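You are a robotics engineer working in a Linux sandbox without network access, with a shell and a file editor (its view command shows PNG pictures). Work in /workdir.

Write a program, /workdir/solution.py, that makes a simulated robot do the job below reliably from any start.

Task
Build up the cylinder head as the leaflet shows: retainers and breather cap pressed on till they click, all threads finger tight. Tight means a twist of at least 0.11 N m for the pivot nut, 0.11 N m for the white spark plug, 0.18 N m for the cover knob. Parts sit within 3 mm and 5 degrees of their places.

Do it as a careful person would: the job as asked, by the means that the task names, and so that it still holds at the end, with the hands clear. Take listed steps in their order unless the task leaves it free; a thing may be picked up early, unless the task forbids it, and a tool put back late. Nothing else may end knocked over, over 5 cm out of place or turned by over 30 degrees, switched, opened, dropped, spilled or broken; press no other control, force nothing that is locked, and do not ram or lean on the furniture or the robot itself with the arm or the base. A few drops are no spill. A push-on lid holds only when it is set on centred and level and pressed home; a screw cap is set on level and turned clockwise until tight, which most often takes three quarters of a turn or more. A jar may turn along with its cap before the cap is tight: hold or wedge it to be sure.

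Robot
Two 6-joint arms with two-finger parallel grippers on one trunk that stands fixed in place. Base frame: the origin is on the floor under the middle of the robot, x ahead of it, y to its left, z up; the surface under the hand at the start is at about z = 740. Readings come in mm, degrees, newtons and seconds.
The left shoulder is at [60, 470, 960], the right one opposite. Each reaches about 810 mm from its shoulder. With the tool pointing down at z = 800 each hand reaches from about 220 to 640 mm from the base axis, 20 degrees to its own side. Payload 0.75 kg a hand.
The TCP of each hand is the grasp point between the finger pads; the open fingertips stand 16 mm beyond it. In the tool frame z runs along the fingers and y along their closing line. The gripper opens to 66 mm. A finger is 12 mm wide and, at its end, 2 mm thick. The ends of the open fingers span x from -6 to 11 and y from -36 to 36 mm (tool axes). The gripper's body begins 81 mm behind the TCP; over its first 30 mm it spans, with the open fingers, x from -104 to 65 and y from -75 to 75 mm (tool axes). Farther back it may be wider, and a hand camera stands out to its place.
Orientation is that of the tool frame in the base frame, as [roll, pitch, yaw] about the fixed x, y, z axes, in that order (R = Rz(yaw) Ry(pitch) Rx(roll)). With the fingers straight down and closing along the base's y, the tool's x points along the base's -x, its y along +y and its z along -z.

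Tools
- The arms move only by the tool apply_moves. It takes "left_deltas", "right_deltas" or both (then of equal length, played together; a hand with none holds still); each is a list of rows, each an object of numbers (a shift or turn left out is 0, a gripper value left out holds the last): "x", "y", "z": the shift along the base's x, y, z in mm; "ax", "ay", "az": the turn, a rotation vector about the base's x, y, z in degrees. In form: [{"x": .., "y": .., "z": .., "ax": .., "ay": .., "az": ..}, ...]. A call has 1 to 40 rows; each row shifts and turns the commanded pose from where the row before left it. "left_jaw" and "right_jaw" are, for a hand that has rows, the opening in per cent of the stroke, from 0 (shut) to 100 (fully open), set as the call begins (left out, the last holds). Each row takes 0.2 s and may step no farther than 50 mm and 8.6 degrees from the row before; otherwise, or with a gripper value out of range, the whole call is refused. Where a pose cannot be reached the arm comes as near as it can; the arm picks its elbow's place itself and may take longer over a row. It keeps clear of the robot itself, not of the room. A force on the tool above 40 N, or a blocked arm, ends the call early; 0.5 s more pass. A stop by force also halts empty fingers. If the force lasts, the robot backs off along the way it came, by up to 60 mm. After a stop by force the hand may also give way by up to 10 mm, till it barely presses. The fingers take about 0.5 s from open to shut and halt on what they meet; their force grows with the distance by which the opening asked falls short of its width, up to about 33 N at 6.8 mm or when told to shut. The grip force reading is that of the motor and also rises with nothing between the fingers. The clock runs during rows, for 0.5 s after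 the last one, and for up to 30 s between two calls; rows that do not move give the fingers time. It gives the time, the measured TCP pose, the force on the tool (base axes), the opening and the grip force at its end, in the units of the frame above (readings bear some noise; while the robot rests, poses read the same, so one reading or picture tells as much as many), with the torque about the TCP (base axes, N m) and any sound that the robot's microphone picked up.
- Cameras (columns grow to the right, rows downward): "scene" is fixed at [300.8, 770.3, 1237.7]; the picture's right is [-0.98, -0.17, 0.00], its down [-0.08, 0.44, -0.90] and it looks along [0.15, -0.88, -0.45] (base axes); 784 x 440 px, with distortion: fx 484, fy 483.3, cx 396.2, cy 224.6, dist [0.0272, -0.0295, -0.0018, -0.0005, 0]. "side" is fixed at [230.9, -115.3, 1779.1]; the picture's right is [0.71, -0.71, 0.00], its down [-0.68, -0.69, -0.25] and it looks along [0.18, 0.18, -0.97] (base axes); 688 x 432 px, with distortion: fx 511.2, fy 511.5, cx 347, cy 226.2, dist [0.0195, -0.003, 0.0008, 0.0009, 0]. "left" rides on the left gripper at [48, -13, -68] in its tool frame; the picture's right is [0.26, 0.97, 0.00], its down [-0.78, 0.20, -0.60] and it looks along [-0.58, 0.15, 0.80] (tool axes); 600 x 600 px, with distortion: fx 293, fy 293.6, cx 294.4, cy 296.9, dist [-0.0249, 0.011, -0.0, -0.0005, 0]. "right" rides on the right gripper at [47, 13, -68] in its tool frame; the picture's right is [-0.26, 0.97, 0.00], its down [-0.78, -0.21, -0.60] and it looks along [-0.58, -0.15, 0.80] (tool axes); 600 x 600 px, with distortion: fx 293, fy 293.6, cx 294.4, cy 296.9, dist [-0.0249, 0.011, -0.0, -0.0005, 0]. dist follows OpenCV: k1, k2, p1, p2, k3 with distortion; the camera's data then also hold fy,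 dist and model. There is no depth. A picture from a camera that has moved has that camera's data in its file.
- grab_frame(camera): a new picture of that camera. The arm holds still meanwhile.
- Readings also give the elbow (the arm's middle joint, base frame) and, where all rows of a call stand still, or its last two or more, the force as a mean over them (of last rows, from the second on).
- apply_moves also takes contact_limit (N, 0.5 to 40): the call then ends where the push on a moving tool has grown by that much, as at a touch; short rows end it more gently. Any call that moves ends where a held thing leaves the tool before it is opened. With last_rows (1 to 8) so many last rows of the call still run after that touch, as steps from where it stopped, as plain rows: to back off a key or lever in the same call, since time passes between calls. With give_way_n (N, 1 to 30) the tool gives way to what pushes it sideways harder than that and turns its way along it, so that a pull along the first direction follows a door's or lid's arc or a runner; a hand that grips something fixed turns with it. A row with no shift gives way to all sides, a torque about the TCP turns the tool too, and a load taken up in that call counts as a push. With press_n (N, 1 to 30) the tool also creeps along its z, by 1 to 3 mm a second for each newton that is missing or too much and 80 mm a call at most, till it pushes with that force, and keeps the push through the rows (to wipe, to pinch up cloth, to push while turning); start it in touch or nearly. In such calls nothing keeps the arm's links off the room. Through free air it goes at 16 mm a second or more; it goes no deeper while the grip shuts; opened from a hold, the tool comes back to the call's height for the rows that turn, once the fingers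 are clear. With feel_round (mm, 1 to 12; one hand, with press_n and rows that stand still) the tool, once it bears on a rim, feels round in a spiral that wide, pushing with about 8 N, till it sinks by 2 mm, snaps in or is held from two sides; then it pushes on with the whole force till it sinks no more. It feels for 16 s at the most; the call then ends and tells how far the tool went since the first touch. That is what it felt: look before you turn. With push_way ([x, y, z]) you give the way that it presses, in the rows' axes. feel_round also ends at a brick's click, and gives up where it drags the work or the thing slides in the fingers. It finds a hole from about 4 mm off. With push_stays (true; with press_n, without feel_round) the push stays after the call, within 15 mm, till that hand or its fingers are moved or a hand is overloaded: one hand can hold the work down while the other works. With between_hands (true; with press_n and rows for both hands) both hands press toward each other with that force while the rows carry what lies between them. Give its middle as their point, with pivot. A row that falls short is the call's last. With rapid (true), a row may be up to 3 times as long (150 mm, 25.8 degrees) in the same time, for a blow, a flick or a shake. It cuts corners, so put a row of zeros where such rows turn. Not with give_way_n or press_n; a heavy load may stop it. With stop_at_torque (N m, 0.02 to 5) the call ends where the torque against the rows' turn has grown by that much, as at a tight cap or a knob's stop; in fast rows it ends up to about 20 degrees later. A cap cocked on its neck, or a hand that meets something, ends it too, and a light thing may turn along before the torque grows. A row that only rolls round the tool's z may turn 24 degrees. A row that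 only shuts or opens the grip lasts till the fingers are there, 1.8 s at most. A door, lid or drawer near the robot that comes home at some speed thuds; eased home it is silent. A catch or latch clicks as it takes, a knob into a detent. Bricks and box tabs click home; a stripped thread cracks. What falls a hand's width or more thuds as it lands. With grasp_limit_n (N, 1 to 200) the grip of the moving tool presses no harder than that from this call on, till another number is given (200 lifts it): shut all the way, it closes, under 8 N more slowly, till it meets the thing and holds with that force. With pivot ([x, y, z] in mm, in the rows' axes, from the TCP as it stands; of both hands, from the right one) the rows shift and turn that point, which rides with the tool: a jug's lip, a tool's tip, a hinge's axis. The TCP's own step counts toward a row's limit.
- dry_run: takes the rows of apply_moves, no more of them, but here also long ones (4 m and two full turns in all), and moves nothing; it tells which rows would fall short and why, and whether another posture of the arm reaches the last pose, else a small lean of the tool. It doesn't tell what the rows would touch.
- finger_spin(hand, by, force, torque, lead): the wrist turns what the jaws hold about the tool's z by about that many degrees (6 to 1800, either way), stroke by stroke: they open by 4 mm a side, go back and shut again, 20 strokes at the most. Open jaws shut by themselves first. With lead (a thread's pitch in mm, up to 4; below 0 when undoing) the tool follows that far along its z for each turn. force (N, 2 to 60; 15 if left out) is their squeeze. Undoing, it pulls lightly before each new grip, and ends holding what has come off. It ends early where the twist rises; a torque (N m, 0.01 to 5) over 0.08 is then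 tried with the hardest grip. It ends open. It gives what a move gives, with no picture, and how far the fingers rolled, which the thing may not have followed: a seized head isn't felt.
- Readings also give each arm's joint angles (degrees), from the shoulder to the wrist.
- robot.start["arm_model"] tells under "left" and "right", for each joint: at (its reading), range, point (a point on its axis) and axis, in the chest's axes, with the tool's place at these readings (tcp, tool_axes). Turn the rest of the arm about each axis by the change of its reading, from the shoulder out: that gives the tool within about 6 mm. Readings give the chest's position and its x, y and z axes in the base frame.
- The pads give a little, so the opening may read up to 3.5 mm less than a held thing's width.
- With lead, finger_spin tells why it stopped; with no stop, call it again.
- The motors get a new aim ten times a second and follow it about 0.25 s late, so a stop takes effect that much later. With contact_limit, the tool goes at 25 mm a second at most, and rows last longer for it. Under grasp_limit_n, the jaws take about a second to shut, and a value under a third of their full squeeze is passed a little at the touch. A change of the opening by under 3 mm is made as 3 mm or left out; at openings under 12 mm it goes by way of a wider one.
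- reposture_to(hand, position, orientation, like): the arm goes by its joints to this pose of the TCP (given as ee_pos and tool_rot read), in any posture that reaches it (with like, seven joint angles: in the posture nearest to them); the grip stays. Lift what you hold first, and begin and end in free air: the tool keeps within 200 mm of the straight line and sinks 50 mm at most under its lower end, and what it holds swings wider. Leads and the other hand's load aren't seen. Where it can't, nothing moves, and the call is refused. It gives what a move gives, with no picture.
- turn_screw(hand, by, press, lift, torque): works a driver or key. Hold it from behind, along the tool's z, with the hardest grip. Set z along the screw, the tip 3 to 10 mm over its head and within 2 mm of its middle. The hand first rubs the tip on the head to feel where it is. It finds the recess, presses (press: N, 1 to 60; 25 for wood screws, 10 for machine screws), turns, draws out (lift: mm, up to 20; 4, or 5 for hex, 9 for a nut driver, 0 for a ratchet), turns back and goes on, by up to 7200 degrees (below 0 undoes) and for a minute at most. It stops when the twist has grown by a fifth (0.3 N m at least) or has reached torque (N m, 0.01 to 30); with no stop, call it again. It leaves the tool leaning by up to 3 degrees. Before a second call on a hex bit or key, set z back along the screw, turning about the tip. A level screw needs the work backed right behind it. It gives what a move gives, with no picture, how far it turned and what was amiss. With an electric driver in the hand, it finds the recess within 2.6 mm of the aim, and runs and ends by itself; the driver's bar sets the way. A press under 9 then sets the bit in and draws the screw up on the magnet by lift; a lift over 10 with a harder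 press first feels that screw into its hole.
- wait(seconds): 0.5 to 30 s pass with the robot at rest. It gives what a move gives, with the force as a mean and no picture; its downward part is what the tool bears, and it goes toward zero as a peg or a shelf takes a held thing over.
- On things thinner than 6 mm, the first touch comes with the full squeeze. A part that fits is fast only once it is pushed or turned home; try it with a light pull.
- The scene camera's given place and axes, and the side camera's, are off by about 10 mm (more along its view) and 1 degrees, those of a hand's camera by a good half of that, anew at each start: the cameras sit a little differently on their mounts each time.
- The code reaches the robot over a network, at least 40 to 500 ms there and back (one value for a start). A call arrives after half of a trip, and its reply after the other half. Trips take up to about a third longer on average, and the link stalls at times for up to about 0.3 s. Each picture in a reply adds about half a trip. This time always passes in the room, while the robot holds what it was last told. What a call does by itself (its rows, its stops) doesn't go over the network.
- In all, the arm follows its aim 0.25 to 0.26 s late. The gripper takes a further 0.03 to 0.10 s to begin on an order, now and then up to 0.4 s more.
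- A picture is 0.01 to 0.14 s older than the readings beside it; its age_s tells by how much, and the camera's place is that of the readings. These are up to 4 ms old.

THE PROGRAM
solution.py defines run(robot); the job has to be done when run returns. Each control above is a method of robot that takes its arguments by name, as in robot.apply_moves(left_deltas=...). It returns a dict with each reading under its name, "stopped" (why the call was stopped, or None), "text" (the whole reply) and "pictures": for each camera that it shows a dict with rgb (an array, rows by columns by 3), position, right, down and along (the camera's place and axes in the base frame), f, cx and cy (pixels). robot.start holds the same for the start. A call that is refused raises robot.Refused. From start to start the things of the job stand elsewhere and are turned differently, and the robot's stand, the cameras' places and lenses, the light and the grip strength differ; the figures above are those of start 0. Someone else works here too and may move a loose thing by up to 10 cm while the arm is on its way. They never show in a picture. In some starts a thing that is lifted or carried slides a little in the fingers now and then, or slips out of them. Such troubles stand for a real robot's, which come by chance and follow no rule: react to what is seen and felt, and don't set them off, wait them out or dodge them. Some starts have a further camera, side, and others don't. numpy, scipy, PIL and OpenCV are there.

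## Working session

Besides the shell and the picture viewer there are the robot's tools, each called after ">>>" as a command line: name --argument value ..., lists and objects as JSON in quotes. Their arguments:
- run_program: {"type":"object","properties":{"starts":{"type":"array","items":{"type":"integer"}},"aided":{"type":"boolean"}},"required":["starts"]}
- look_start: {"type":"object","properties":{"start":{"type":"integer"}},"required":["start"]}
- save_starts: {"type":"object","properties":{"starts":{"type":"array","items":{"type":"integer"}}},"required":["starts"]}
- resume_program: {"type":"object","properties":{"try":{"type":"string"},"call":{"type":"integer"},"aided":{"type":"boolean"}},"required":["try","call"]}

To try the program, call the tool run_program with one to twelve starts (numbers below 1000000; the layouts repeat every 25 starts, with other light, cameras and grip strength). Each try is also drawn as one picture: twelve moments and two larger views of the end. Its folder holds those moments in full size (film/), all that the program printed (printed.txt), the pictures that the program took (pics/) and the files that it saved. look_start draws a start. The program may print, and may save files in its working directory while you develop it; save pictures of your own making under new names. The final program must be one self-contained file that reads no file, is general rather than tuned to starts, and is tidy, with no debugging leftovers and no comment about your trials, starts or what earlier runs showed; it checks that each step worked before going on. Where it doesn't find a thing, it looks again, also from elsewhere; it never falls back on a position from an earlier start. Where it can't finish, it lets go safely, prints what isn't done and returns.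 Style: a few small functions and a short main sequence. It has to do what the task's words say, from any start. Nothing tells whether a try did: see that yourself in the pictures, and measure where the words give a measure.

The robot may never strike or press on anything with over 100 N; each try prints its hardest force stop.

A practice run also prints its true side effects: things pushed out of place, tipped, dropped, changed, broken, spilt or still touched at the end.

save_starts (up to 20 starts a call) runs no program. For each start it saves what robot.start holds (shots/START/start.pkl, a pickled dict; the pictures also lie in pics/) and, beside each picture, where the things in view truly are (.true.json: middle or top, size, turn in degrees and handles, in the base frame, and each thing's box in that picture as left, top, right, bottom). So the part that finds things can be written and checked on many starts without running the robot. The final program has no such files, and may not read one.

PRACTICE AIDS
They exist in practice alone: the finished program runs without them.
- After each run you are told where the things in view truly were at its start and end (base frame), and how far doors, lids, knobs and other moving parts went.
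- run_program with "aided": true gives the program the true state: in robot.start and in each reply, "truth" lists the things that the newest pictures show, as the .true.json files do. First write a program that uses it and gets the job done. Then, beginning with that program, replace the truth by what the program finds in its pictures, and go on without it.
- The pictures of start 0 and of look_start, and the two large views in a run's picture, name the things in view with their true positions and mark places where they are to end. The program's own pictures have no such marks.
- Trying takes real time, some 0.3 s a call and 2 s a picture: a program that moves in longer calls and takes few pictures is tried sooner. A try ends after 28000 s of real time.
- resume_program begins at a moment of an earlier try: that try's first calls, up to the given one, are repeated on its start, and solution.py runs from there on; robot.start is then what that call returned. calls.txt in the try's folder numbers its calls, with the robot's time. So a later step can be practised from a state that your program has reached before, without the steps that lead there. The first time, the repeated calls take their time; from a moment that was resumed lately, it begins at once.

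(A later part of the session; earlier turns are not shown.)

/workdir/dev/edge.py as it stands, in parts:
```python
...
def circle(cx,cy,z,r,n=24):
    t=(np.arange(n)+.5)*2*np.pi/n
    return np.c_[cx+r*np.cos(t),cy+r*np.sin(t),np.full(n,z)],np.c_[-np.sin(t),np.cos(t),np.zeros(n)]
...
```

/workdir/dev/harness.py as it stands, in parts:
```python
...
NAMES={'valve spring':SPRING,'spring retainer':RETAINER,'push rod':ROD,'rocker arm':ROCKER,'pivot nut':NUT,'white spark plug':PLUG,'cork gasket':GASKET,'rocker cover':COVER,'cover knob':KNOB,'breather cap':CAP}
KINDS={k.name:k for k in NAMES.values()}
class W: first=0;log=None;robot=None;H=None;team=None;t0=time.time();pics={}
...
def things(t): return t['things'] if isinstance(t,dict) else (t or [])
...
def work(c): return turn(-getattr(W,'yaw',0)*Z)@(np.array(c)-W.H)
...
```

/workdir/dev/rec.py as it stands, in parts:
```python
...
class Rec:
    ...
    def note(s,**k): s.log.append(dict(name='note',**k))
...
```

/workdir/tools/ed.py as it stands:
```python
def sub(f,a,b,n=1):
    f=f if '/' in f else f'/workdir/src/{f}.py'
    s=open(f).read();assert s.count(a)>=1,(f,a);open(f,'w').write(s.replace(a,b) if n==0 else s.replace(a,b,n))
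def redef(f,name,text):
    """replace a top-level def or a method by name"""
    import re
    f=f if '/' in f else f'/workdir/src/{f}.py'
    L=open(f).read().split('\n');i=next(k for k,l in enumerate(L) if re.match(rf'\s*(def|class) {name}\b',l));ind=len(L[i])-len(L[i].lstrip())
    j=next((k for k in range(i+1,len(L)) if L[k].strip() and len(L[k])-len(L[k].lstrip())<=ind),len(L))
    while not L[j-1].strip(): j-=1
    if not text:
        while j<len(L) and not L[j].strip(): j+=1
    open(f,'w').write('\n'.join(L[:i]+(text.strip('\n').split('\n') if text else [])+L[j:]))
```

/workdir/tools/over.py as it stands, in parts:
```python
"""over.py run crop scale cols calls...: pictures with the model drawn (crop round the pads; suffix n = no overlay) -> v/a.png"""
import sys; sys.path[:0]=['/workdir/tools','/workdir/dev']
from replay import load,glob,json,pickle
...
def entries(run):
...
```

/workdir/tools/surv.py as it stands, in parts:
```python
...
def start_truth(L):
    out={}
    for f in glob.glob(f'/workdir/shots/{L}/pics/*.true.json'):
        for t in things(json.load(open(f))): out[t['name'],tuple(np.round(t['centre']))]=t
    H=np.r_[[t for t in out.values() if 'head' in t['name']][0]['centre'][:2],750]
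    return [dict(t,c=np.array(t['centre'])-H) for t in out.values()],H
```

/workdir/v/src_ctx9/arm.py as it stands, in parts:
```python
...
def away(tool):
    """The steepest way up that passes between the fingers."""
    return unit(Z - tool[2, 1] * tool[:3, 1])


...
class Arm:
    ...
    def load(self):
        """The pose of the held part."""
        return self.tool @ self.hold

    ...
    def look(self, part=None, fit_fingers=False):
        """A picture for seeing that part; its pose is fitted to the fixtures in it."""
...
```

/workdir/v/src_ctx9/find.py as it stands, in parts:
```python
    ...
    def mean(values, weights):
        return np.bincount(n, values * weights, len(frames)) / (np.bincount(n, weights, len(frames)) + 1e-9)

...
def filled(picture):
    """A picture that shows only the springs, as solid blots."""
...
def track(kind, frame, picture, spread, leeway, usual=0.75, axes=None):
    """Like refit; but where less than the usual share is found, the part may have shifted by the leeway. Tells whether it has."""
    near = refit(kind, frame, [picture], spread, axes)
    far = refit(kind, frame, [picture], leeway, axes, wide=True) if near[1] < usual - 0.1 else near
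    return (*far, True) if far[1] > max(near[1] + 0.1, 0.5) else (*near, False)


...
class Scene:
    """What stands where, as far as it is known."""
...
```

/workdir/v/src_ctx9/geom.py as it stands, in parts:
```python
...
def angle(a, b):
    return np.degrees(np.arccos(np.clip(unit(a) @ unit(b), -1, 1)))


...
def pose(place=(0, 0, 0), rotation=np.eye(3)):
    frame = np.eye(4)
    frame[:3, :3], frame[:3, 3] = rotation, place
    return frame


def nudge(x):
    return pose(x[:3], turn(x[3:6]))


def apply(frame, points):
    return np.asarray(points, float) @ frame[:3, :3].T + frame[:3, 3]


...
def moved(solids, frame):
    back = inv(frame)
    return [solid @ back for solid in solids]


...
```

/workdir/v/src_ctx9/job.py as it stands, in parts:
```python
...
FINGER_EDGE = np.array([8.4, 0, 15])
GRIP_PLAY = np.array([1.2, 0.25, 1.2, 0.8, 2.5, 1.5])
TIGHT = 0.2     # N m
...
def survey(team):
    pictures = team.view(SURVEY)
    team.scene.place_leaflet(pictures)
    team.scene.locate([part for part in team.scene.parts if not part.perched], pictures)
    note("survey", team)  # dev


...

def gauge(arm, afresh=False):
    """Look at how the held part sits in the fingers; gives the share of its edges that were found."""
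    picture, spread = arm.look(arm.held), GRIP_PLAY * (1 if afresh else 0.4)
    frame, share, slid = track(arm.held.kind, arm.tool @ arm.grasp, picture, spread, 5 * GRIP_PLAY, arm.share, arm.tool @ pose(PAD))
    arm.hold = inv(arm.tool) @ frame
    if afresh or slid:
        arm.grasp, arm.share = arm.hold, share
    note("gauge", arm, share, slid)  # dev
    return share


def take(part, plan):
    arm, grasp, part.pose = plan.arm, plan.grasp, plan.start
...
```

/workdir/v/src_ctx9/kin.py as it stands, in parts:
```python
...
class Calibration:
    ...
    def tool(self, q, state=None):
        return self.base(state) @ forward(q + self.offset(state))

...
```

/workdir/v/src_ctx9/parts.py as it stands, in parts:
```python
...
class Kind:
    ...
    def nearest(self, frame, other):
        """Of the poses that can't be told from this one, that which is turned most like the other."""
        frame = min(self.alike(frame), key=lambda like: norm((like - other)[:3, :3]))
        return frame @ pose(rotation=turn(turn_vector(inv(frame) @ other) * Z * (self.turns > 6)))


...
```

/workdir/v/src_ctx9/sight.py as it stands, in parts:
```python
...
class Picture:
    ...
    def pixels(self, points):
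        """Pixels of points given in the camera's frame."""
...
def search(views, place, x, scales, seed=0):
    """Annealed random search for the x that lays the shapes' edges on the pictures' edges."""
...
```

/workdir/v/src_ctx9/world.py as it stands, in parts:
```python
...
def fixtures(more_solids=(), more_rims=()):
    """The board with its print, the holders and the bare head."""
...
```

```bash
cd /workdir; python - <<'E'
import sys; sys.path[:0]=['/workdir/tools']
from ed import *
redef('find','refit','''
def refit(kind, frame, pictures, spread, axes=None, wide=False):
    """A pose near `frame` fitted to the pictures' edges, and the share of them that were found.

    How large the part seems tells little of how far off it is, so its scale is left free.
    """
    middle = pose(kind.middle)
    axes = pose(apply(frame, kind.middle)) if axes is None else axes
    views, x = [(filled(picture) if kind.coiled else picture, kind.shape) for picture in pictures], np.zeros(7)

    def at(x):
        return axes @ nudge(x[:6] * spread) @ inv(axes) @ frame

    def place(x):
        scaled = at(x) @ middle @ pose(rotation=np.eye(3) * (1 + x[6] * min(0.05, 1.5 / kind.size))) @ inv(middle)
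        return [inv(picture.pose) @ scaled for picture in pictures]

    if wide:
        x = search(views, place, x, np.geomspace(25, 3, 9))
    x, _, share = fit(views, place, x, (8, 5, 3, 2))
    note("scale", x[6] * min(0.05, 1.5 / kind.size))  # dev
    return kind.nearest(at(x), frame), share
''')
E
cat > tools/g3.py <<'E'
"""g3.py run...: replay the in-hand tracking offline and compare with the truth"""
import sys; sys.path[:0]=['/workdir/tools']
from over import *
SC=[0]
HOOK[0]=lambda tag,*a: SC.__setitem__(0,a[0]) if tag=='scale' else None
def chains(run):
    E=entries(run);cur=[];L=pickle.load(open(f'/workdir/runs/{run}/log.pkl','rb'));n=0;pri={}
    for e in L:
        if e['name']!='note': n+=1
        elif 'pose' in e and 'call' in e: pri[e['call']]=e['hold']
    for n,e in sorted(E.items()):
        if e.get('held'): cur.append((n,e,pri[n]))
        elif cur: yield cur;cur=[]
    if cur: yield cur
class A: pass
for run in sys.argv[1:]:
    W.H=None;cnt=Counter()
    for e in entries(run).values():
        for t in things(e['truth']):
            if 'cyl' in t['name'] and W.H is None: W.H=np.r_[t['centre'][:2],750];W.yaw=t['yaw']+90
    for ch in chains(run):
        k=KINDS[ch[0][1]['held']];cnt[k]+=1
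        if cnt[k]>3: continue
        a=A();a.grasp=a.hold=ch[0][2];a.share=.75;a.held=A();a.held.kind=k;o=[];old=[];tl=[];sc=[];sh=[]
        for i,(n,e,_) in enumerate(ch[:8]):
            p=picture(e);S=Scene(TUB);p.blind=moved(p.fingers+S.fixtures.solids+[s for nm,f in e['parts'] for s in moved(KINDS[nm].shape.solids,f)],inv(p.pose));a.tool=e['tool'];a.look=lambda part:p
            share=gauge(a,i==0)
            for t in things(e['truth']):
                if 'cyl' in t['name']: W.H=np.r_[t['centre'][:2],750];W.yaw=t['yaw']+90
            c=[t for t in things(e['truth']) if NAMES.get(t['name']) is k];at=apply(a.tool@a.hold,k.middle)
            if c:
                t=min(c,key=lambda t:norm(work(t['centre'])-at));o.append(at-work(t['centre']));old.append(apply(a.tool@e['hold'],k.middle)-work(t['centre']));tl.append((angle((a.tool@a.hold)[:3,2],Z),t['tilt']));sc.append(SC[0]);sh.append(share)
        if o: print(run[-2:],ch[0][0],k.name.split()[-1][:6].ljust(6),len(o),'new',np.mean(o[1:] or o,0),'last',o[-1],'old',np.mean(old[1:] or old,0),f'scale {100*np.mean(sc):.0f}% share {min(sh):.2f} tilt',np.round(tl[-1]))
E
python - <<'E'
import sys; sys.path[:0]=['/workdir/tools']
from ed import *
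redef('job','gauge','''
def gauge(arm, afresh=False):
    """Look at how the held part sits in the fingers; gives the share of its edges that were found."""
    picture, up, across = arm.look(arm.held), away(arm.tool), arm.tool[:3, 1]
    axes, spread = pose(apply(arm.tool, PAD), np.c_[np.cross(across, up), across, up]), GRIP_PLAY * (1 if afresh else 0.4)
    frame, share, slid = track(arm.held.kind, arm.tool @ arm.grasp, picture, spread, GRIP_SLIP, arm.share, axes)
    arm.hold = inv(arm.tool) @ frame
    if afresh or slid:
        arm.grasp, arm.share = arm.hold, share
    note("gauge", arm, share, slid)  # dev
    return share
''')
sub('job','GRIP_PLAY = np.array([1.2, 0.25, 1.2, 0.8, 2.5, 1.5])','GRIP_PLAY = np.array([1, 0.25, 1, 0.8, 2.5, 1.5])     # mm and degrees; y is along the closing line, z is up\nGRIP_SLIP = np.array([2, 0.6, 5, 4, 12, 7])')
E
export OMP_NUM_THREADS=1 OPENBLAS_NUM_THREADS=1; (python tools/g3.py 023_start26 023_start34 023_start30 > v/ra.txt 2>&1 & python tools/g3.py 023_start36 023_start38 023_start42 > v/rb.txt 2>&1; wait); cat v/ra.txt v/rb.txt | sort -k3,3 -s
```

```text
26 1271 arm    8 new [-0.4  0.3  0.2] last [ 0.2 -0.2  0.4] old [-0.3  0.3  0.1] scale -0% share 0.72 tilt [1. 0.]
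34 938 arm    8 new [-1.4 -0.4  0.5] last [-1.9  0.   0.6] old [-1.2 -0.3  0.4] scale 0% share 0.84 tilt [2. 1.]
34 974 arm    8 new [-1.9  1.2  1.7] last [-2.1  1.   2. ] old [-1.9  1.2  1.7] scale 1% share 0.72 tilt [1. 2.]
36 954 arm    6 new [ 0.2 -0.8 -0.2] last [ 0.3 -0.1 -0.7] old [ 0.8 -0.7 -0.6] scale 1% share 0.74 tilt [1. 2.]
38 817 arm    8 new [-1.2 -1.1  1.1] last [-1.1 -1.1  1.3] old [-1.8 -1.2  1.8] scale 2% share 0.79 tilt [0. 1.]
38 925 arm    8 new [ 0.1 -0.5 -0.4] last [ 0.1 -0.5 -0.7] old [-1.  -0.8  0.7] scale 3% share 0.83 tilt [1. 1.]
38 1075 arm    8 new [-0.9 -6.7 36.9] last [-2.9  1.9 16.4] old [-0.2 -6.5 32.5] scale 1% share 0.36 tilt [ 81. 167.]
42 962 arm    6 new [ 0.4 -0.5 -0. ] last [ 0.2 -0.6 -0.7] old [ 0.2 -0.6  0.4] scale 1% share 0.81 tilt [2. 3.]
30 191 cap    4 new [ 0.1 -1.4 -0.5] last [ 0.4 -1.2 -0.2] old [-0.2 -1.4 -0. ] scale 0% share 0.89 tilt [89. 88.]
30 208 cap    8 new [ 0.7 -1.1  2. ] last [ 0.8 -1.7  1.9] old [ 0.8 -1.2  2.5] scale 1% share 0.84 tilt [1. 2.]
30 131 cover  5 new [-0.2  0.4 -0.4] last [ 0.3  0.  -0.6] old [-0.2  0.4 -0.3] scale 0% share 0.87 tilt [1. 1.]
30 107 gasket 7 new [ 0.8 -1.  -1.7] last [ 0.9 -0.5 -1.5] old [ 0.8 -1.  -1.9] scale 0% share 0.68 tilt [2. 3.]
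26 1305 nut    7 new [ 0.2 -0.4 -1.2] last [-0.2  0.2 -1.2] old [-0.3  0.4 -1.1] scale -1% share 0.74 tilt [1. 0.]
34 1062 nut    7 new [ 0.6  1.2 -0.4] last [ 0.7  1.4 -0.1] old [ 1.2  0.4 -1.1] scale -2% share 0.88 tilt [1. 3.]
34 1169 nut    4 new [-1.6  1.6  2.3] last [-1.9  2.2  2.4] old [-1.6  1.6  2.1] scale -1% share 0.76 tilt [100. 104.]
34 1189 nut    6 new [-0.4  0.9  2.1] last [-0.8  0.7  2.1] old [-0.1  1.   0.9] scale -6% share 0.81 tilt [2. 0.]
36 981 nut    4 new [-0.1 -0.8 -0.3] last [-0.1 -0.4 -0.3] old [-0.7 -0.7  0.2] scale 0% share 0.73 tilt [1. 0.]
38 1260 nut    4 new [-1.  -0.3 -0. ] last [-0.7 -0.2 -0.2] old [-1.1 -0.2  0. ] scale 0% share 0.86 tilt [1. 0.]
42 985 nut    4 new [0.5 1.2 1. ] last [0.2 1.3 1. ] old [ 0.5  0.1 -0.8] scale -2% share 0.83 tilt [7. 0.]
30 37 plug   8 new [-1.2  1.4 -1.3] last [-1.   1.6 -1.5] old [-1.   1.1 -1. ] scale -1% share 0.62 tilt [1. 1.]
26 1193 retain 5 new [-1.1 -0.   0.9] last [-1.5 -0.1  1.6] old [ 0.4 -0.  -0.8] scale -2% share 0.82 tilt [1. 0.]
34 866 retain 7 new [-1.1 -0.1  0.7] last [-1.6 -0.1  0.9] old [-0.7 -0.1  0.2] scale -1% share 0.79 tilt [1. 2.]
36 899 retain 5 new [-1.3 -0.4  1.9] last [-1.3 -0.2  1.8] old [-0.5 -0.4  0.5] scale -2% share 0.80 tilt [0. 1.]
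38 756 retain 5 new [-1.4 -0.3  0.5] last [-1.3  0.   0.6] old [-1.4 -0.3  0.5] scale -0% share 0.79 tilt [1. 1.]
42 878 retain 8 new [-1.  -0.5  1. ] last [-1.7 -1.   1.8] old [-1.3 -0.6  1.4] scale 1% share 0.77 tilt [0. 6.]
26 1222 rod    8 new [ 0.5  0.8 -0.1] last [-0.2  1.  -0.4] old [ 0.5  0.8 -0.4] scale -0% share 0.88 tilt [1. 1.]
34 907 rod    8 new [ 0.7 -1.5 -2.5] last [ 0.5 -1.9 -2.1] old [ 0.8 -1.7 -2.7] scale -0% share 0.87 tilt [1. 0.]
36 932 rod    6 new [ 1.4 -0.5 -2. ] last [ 0.9 -0.9 -2.2] old [ 1.8 -0.6 -2.8] scale -1% share 0.73 tilt [2. 1.]
38 788 rod    8 new [ 0.7 -0.5 -0.4] last [-0.6  0.2 -0.5] old [ 2.1 -1.2 -0.8] scale -1% share 0.80 tilt [1. 1.]
42 931 rod    8 new [ 0.1 -0.1  0.4] last [-0.   0.2  0.4] old [-0.2 -0.3  0.3] scale -2% share 0.80 tilt [0. 2.]
26 33 spring 8 new [-0.4  0.6  0.2] last [-0.4  0.3  0.2] old [-2.   1.   2.4] scale 3% share 0.81 tilt [2. 8.]
26 161 spring 8 new [-0.3  0.4 -0.2] last [ 0.   0.7 -0.9] old [-2.1  1.   4.1] scale 4% share 0.85 tilt [4. 4.]
26 283 spring 8 new [-0.4  0.6 -0.1] last [-0.4  0.6 -0.1] old [-1.8  0.8  2.7] scale 5% share 0.80 tilt [4. 2.]
34 39 spring 8 new [-0.8  0.6  1.5] last [-0.7  0.8  1. ] old [-1.1  0.6  2. ] scale 1% share 0.81 tilt [1. 4.]
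34 175 spring 8 new [-0.6  0.2  0.7] last [-0.6  0.3  0.7] old [-1.2  0.1  1.6] scale 3% share 0.90 tilt [2. 4.]
34 317 spring 8 new [-0.7  0.9  2. ] last [-0.6  1.   2.4] old [-1.   0.8  2.3] scale 1% share 0.93 tilt [1. 3.]
36 39 spring 8 new [-0.6  0.1  0.8] last [-0.3  0.5  0.3] old [-1.6  0.1  3.3] scale 3% share 0.87 tilt [2. 5.]
36 157 spring 8 new [-0.5 -0.1  1.5] last [-0.9 -0.3  2.6] old [-1.5  0.1  4. ] scale 4% share 0.79 tilt [1. 5.]
36 279 spring 8 new [0.2 0.  2.1] last [ 0.7 -0.2  0.9] old [-0.9  0.5  5.9] scale 4% share 0.92 tilt [2. 1.]
38 34 spring 4 new [0.5 1.  1.1] last [0.6 1.1 1.5] old [0.5 1.2 1.4] scale 0% share 1.00 tilt [0. 7.]
38 57 spring 8 new [-1.2  0.1  1.1] last [-1.3 -0.   0.9] old [-2.7 -0.3  3.3] scale 2% share 0.81 tilt [ 5. 10.]
38 130 spring 8 new [-1.2  0.2  1.8] last [-1.8  0.4  2.3] old [-2.6  0.   4. ] scale 3% share 0.84 tilt [ 2. 10.]
42 34 spring 8 new [-0.6  0.2  2.6] last [0.2 0.6 2.4] old [-2.  -0.4  6.8] scale 4% share 0.74 tilt [3. 6.]
42 154 spring 8 new [-0.3  0.3  1.7] last [-0.9  0.2  2.4] old [-1.7 -0.3  6.1] scale 4% share 0.76 tilt [2. 3.]
42 278 spring 8 new [-1.   0.5  2.7] last [-1.   0.4  4.1] old [-2.9  0.   6.5] scale 5% share 0.78 tilt [ 1. 12.]
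```

```bash
cd /workdir; python - <<'E'
import sys; sys.path[:0]=['/workdir/tools']
from surv import *
ims=[]
for L,cam in((3,'scene'),(21,'scene'),(0,'side'),(4,'scene')):
    p=load(f'/workdir/shots/{L}/pics/000_{cam}.png');T,H=start_truth(L);sc=1.25
    im=cv2.resize((255*(p.rgb[:,:,::-1]/255.)**.6).astype(np.uint8),None,fx=sc,fy=sc)
    def line(a,b,col):
        P=apply(inv(p.pose),np.linspace(a,b,120));uv=p.pixels(P[P[:,2]>30])*sc
        for u,v in uv: cv2.circle(im,(int(u),int(v)),1,col,-1)
    for x,z,col in((200,840,(0,0,255)),(180,840,(0,255,255)),(180,790,(255,0,255)),(H[0]-230,740,(255,0,0))): line((x,-700,z),(x,700,z),col)
    ims.append(cv2.resize(im,(980,550)))
cv2.imwrite('v/a.png',np.vstack([np.hstack(ims[:2]),np.hstack(ims[2:4])]))
E
```

```text
(no output)
```

View /workdir/v/a.png

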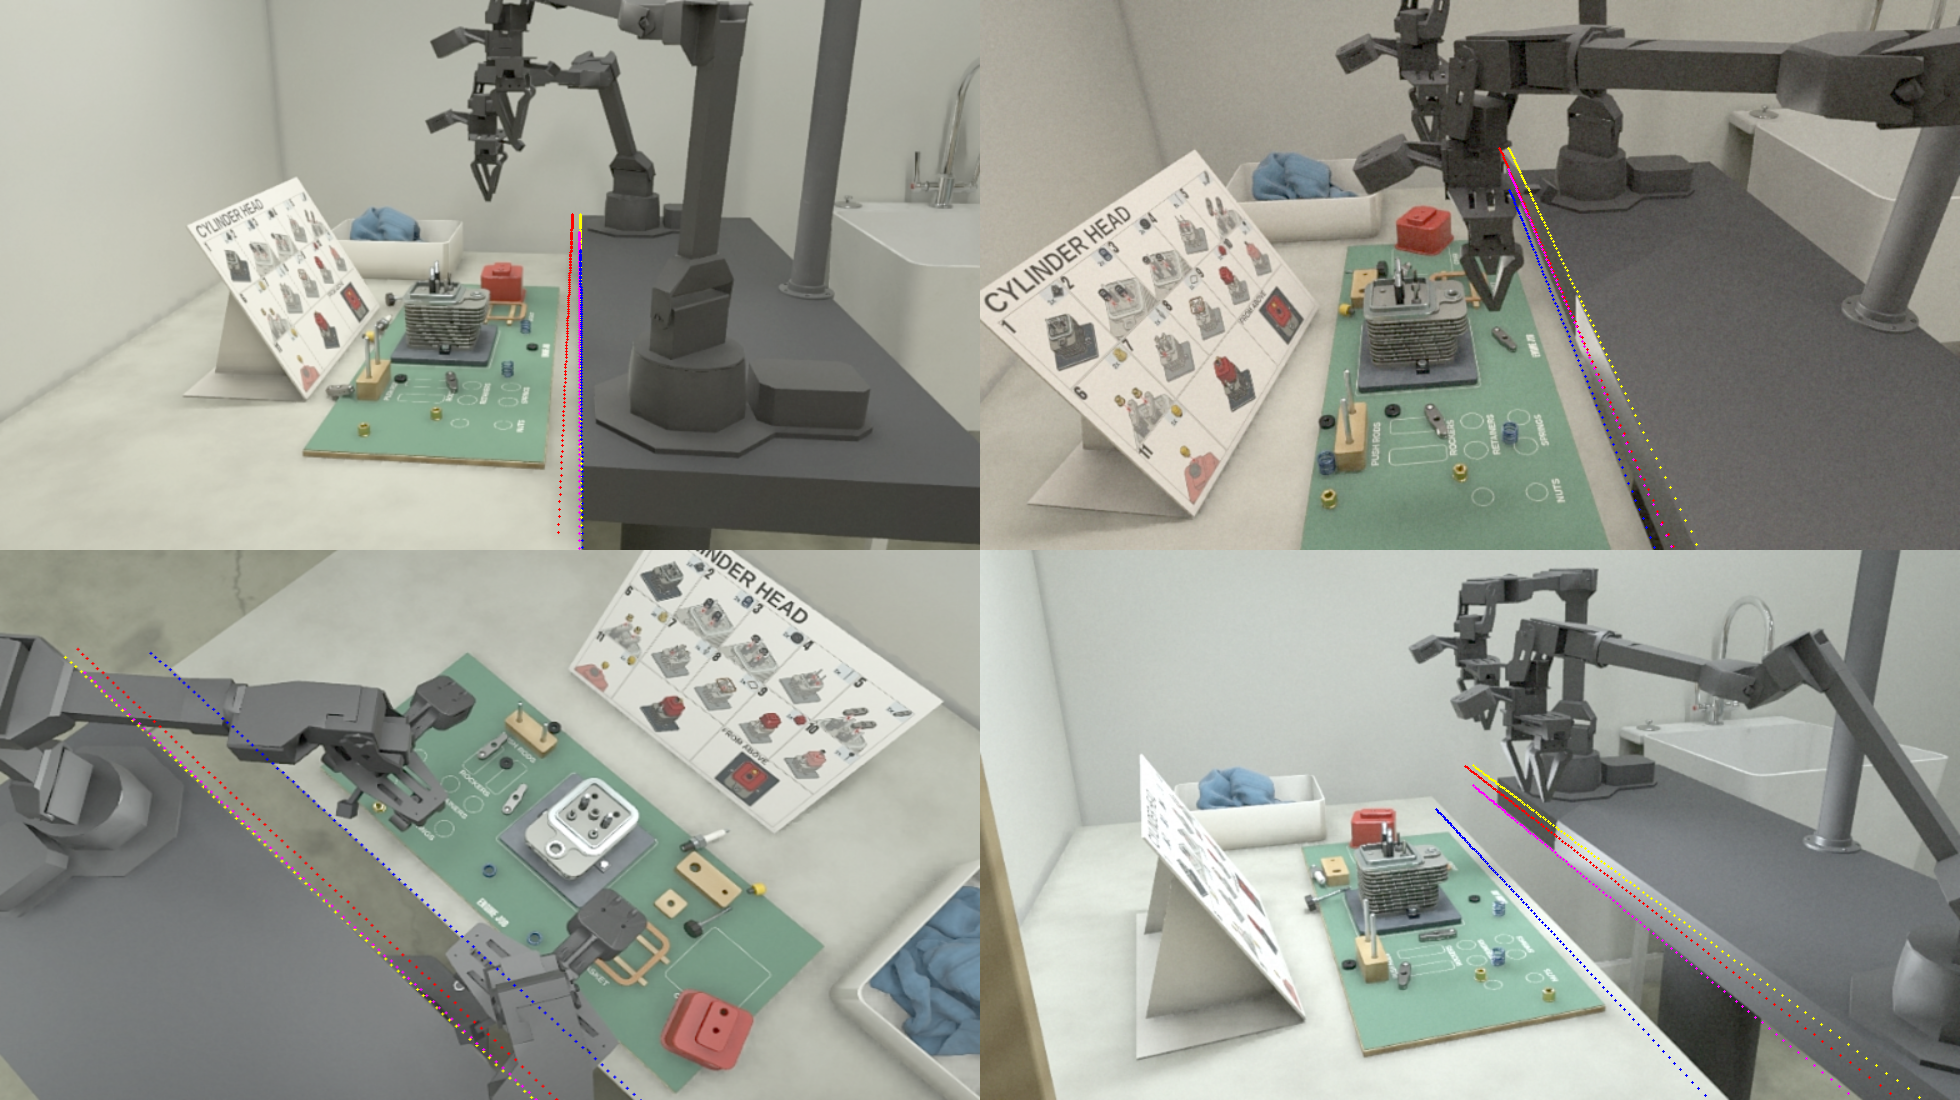

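```bash
cd /workdir; cat > tools/f8.py <<'E'
"""f8.py L:name ...: the best survey views of a true thing"""
import sys; sys.path[:0]=['/workdir/tools']
from p1 import *
rows=[]
for a in sys.argv[1:]:
    L,nm=a.split(':');L=int(L);P,T=survey(L);t=[t for t in T if nm in t['name']];T0=[t for t in start_truth(L)[0] if nm in t['name']];print(a,[x['c'].round() for x in t],T0[0]['c'].round());c=(t or T0)[0]['c'];ims=[]
    for p in sorted(P,key=lambda p:norm(p.pose[:3,3]-c)):
        q=apply(inv(p.pose),c[None]);uv=p.pixels(q)[0]
        if (uv>0).all() and (uv<600).all() and q[0,2]>0:
            im=(255*(p.rgb[:,:,::-1]/255.)**.7).astype(np.uint8).copy();cv2.circle(im,tuple(np.int32(uv)),int(55*293/q[0,2]),(0,0,255))
            im=cv2.copyMakeBorder(im,110,110,110,110,cv2.BORDER_CONSTANT)[int(uv[1]):int(uv[1])+220,int(uv[0]):int(uv[0])+220];im=cv2.resize(im,(380,380),interpolation=cv2.INTER_CUBIC)[::-1,::-1].copy();cv2.putText(im,f'{a} {p.pose[:3,3].round()}',(3,14),0,.5,(0,255,255));ims.append(im)
    ims=(ims+[np.zeros((380,380,3),np.uint8)]*5)[:5];rows.append(np.hstack(ims))
cv2.imwrite('/workdir/v/a.png',np.vstack(rows))
E
python tools/f8.py 20:plug 7:knob 10:knob 17:knob
```

```text
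Traceback (most recent call last):
  File "/workdir/tools/f8.py", line 6, in <module>
    L,nm=a.split(':');L=int(L);P,T=survey(L);t=[t for t in T if nm in t['name']];T0=[t for t in start_truth(L)[0] if nm in t['name']];print(a,[x['c'].round() for x in t],T0[0]['c'].round());c=(t or T0)[0]['c'];ims=[]
                                   ~~~~~~^^^
  File "/workdir/src/job.py", line 61, in survey
    pictures = team.view(SURVEY)
               ^^^^^^^^^
AttributeError: 'int' object has no attribute 'view'
```

View /workdir/v/a.png

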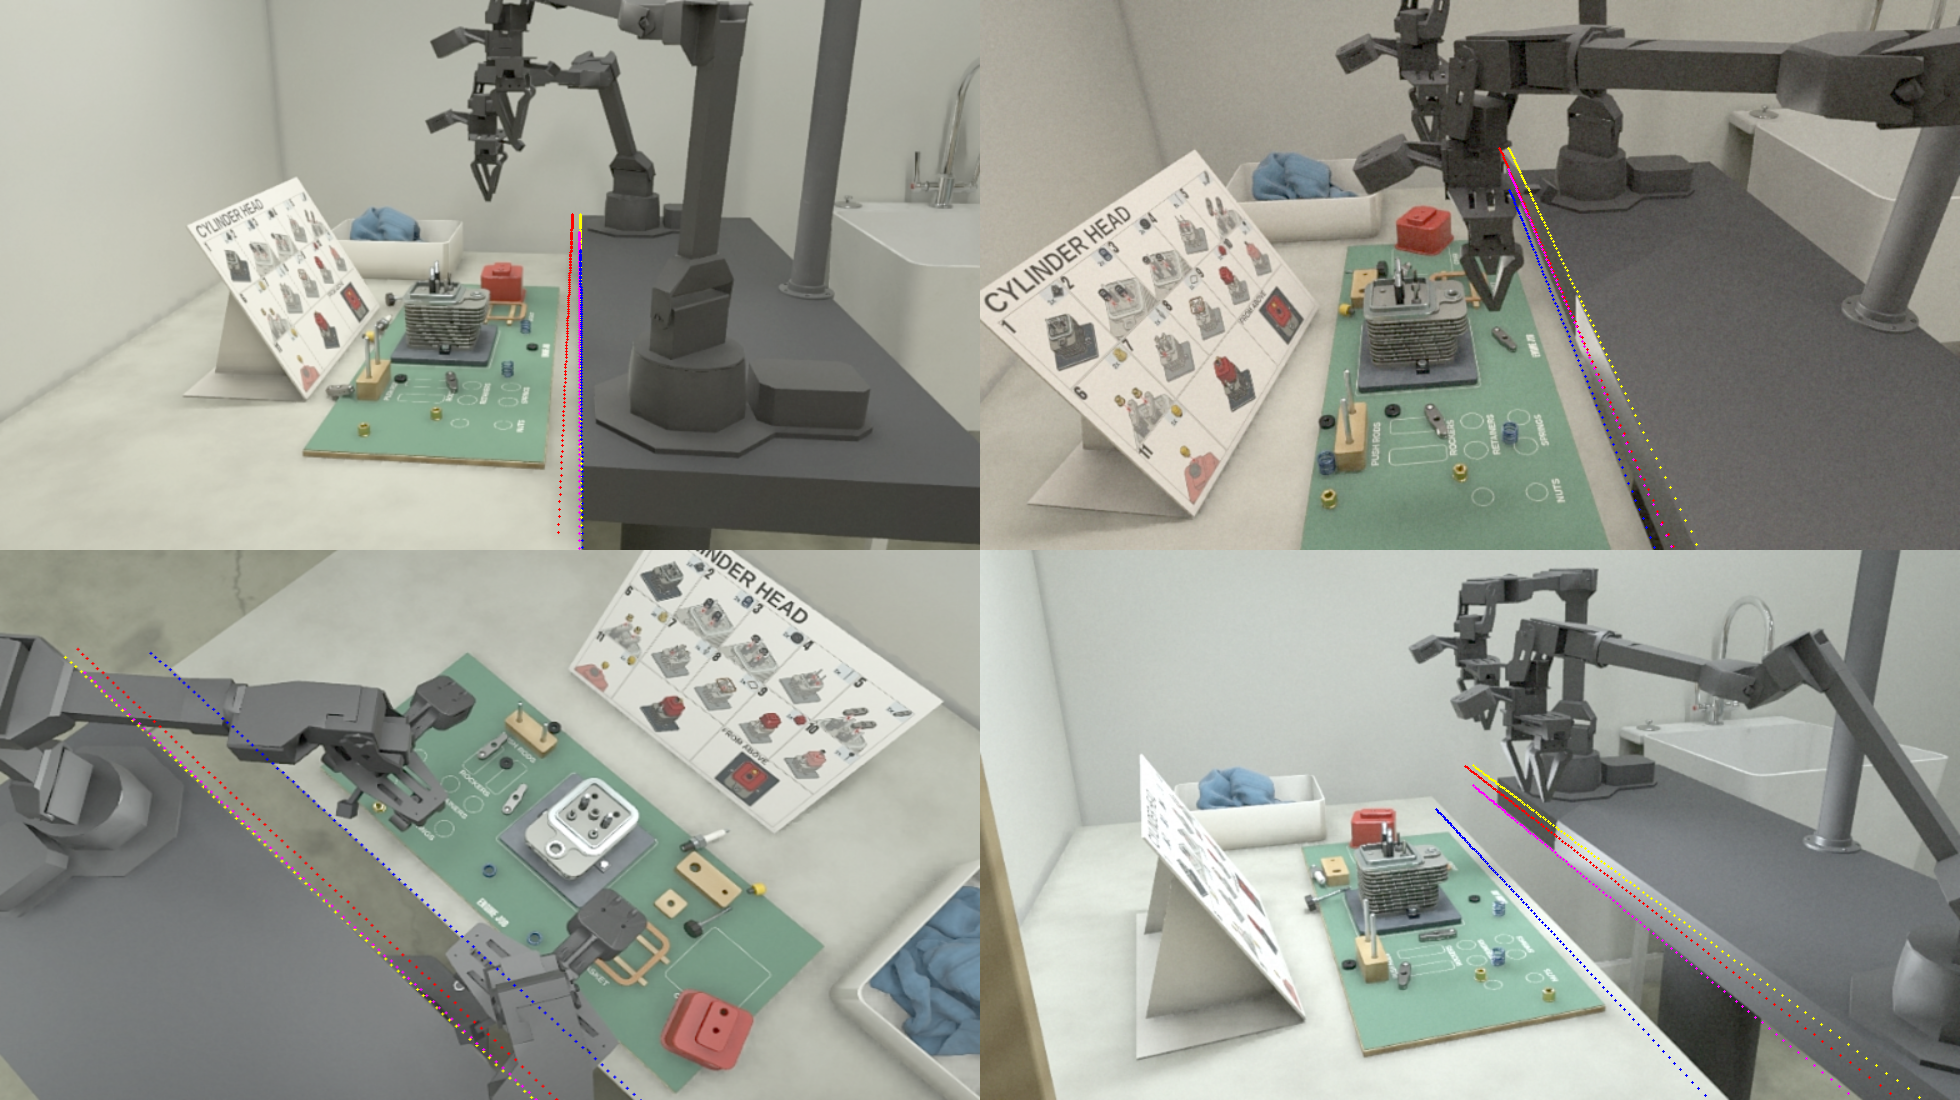

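```bash
cd /workdir && wc -l src/*.py dev/*.py
```

```text
   237 src/arm.py
   374 src/find.py
   182 src/geom.py
   373 src/job.py
   107 src/kin.py
   138 src/parts.py
   210 src/plan.py
   146 src/sight.py
    88 src/world.py
    92 dev/base.py
     3 dev/config.py
   119 dev/edge.py
    95 dev/harness.py
   123 dev/phys.py
    12 dev/rec.py
  2299 total
```

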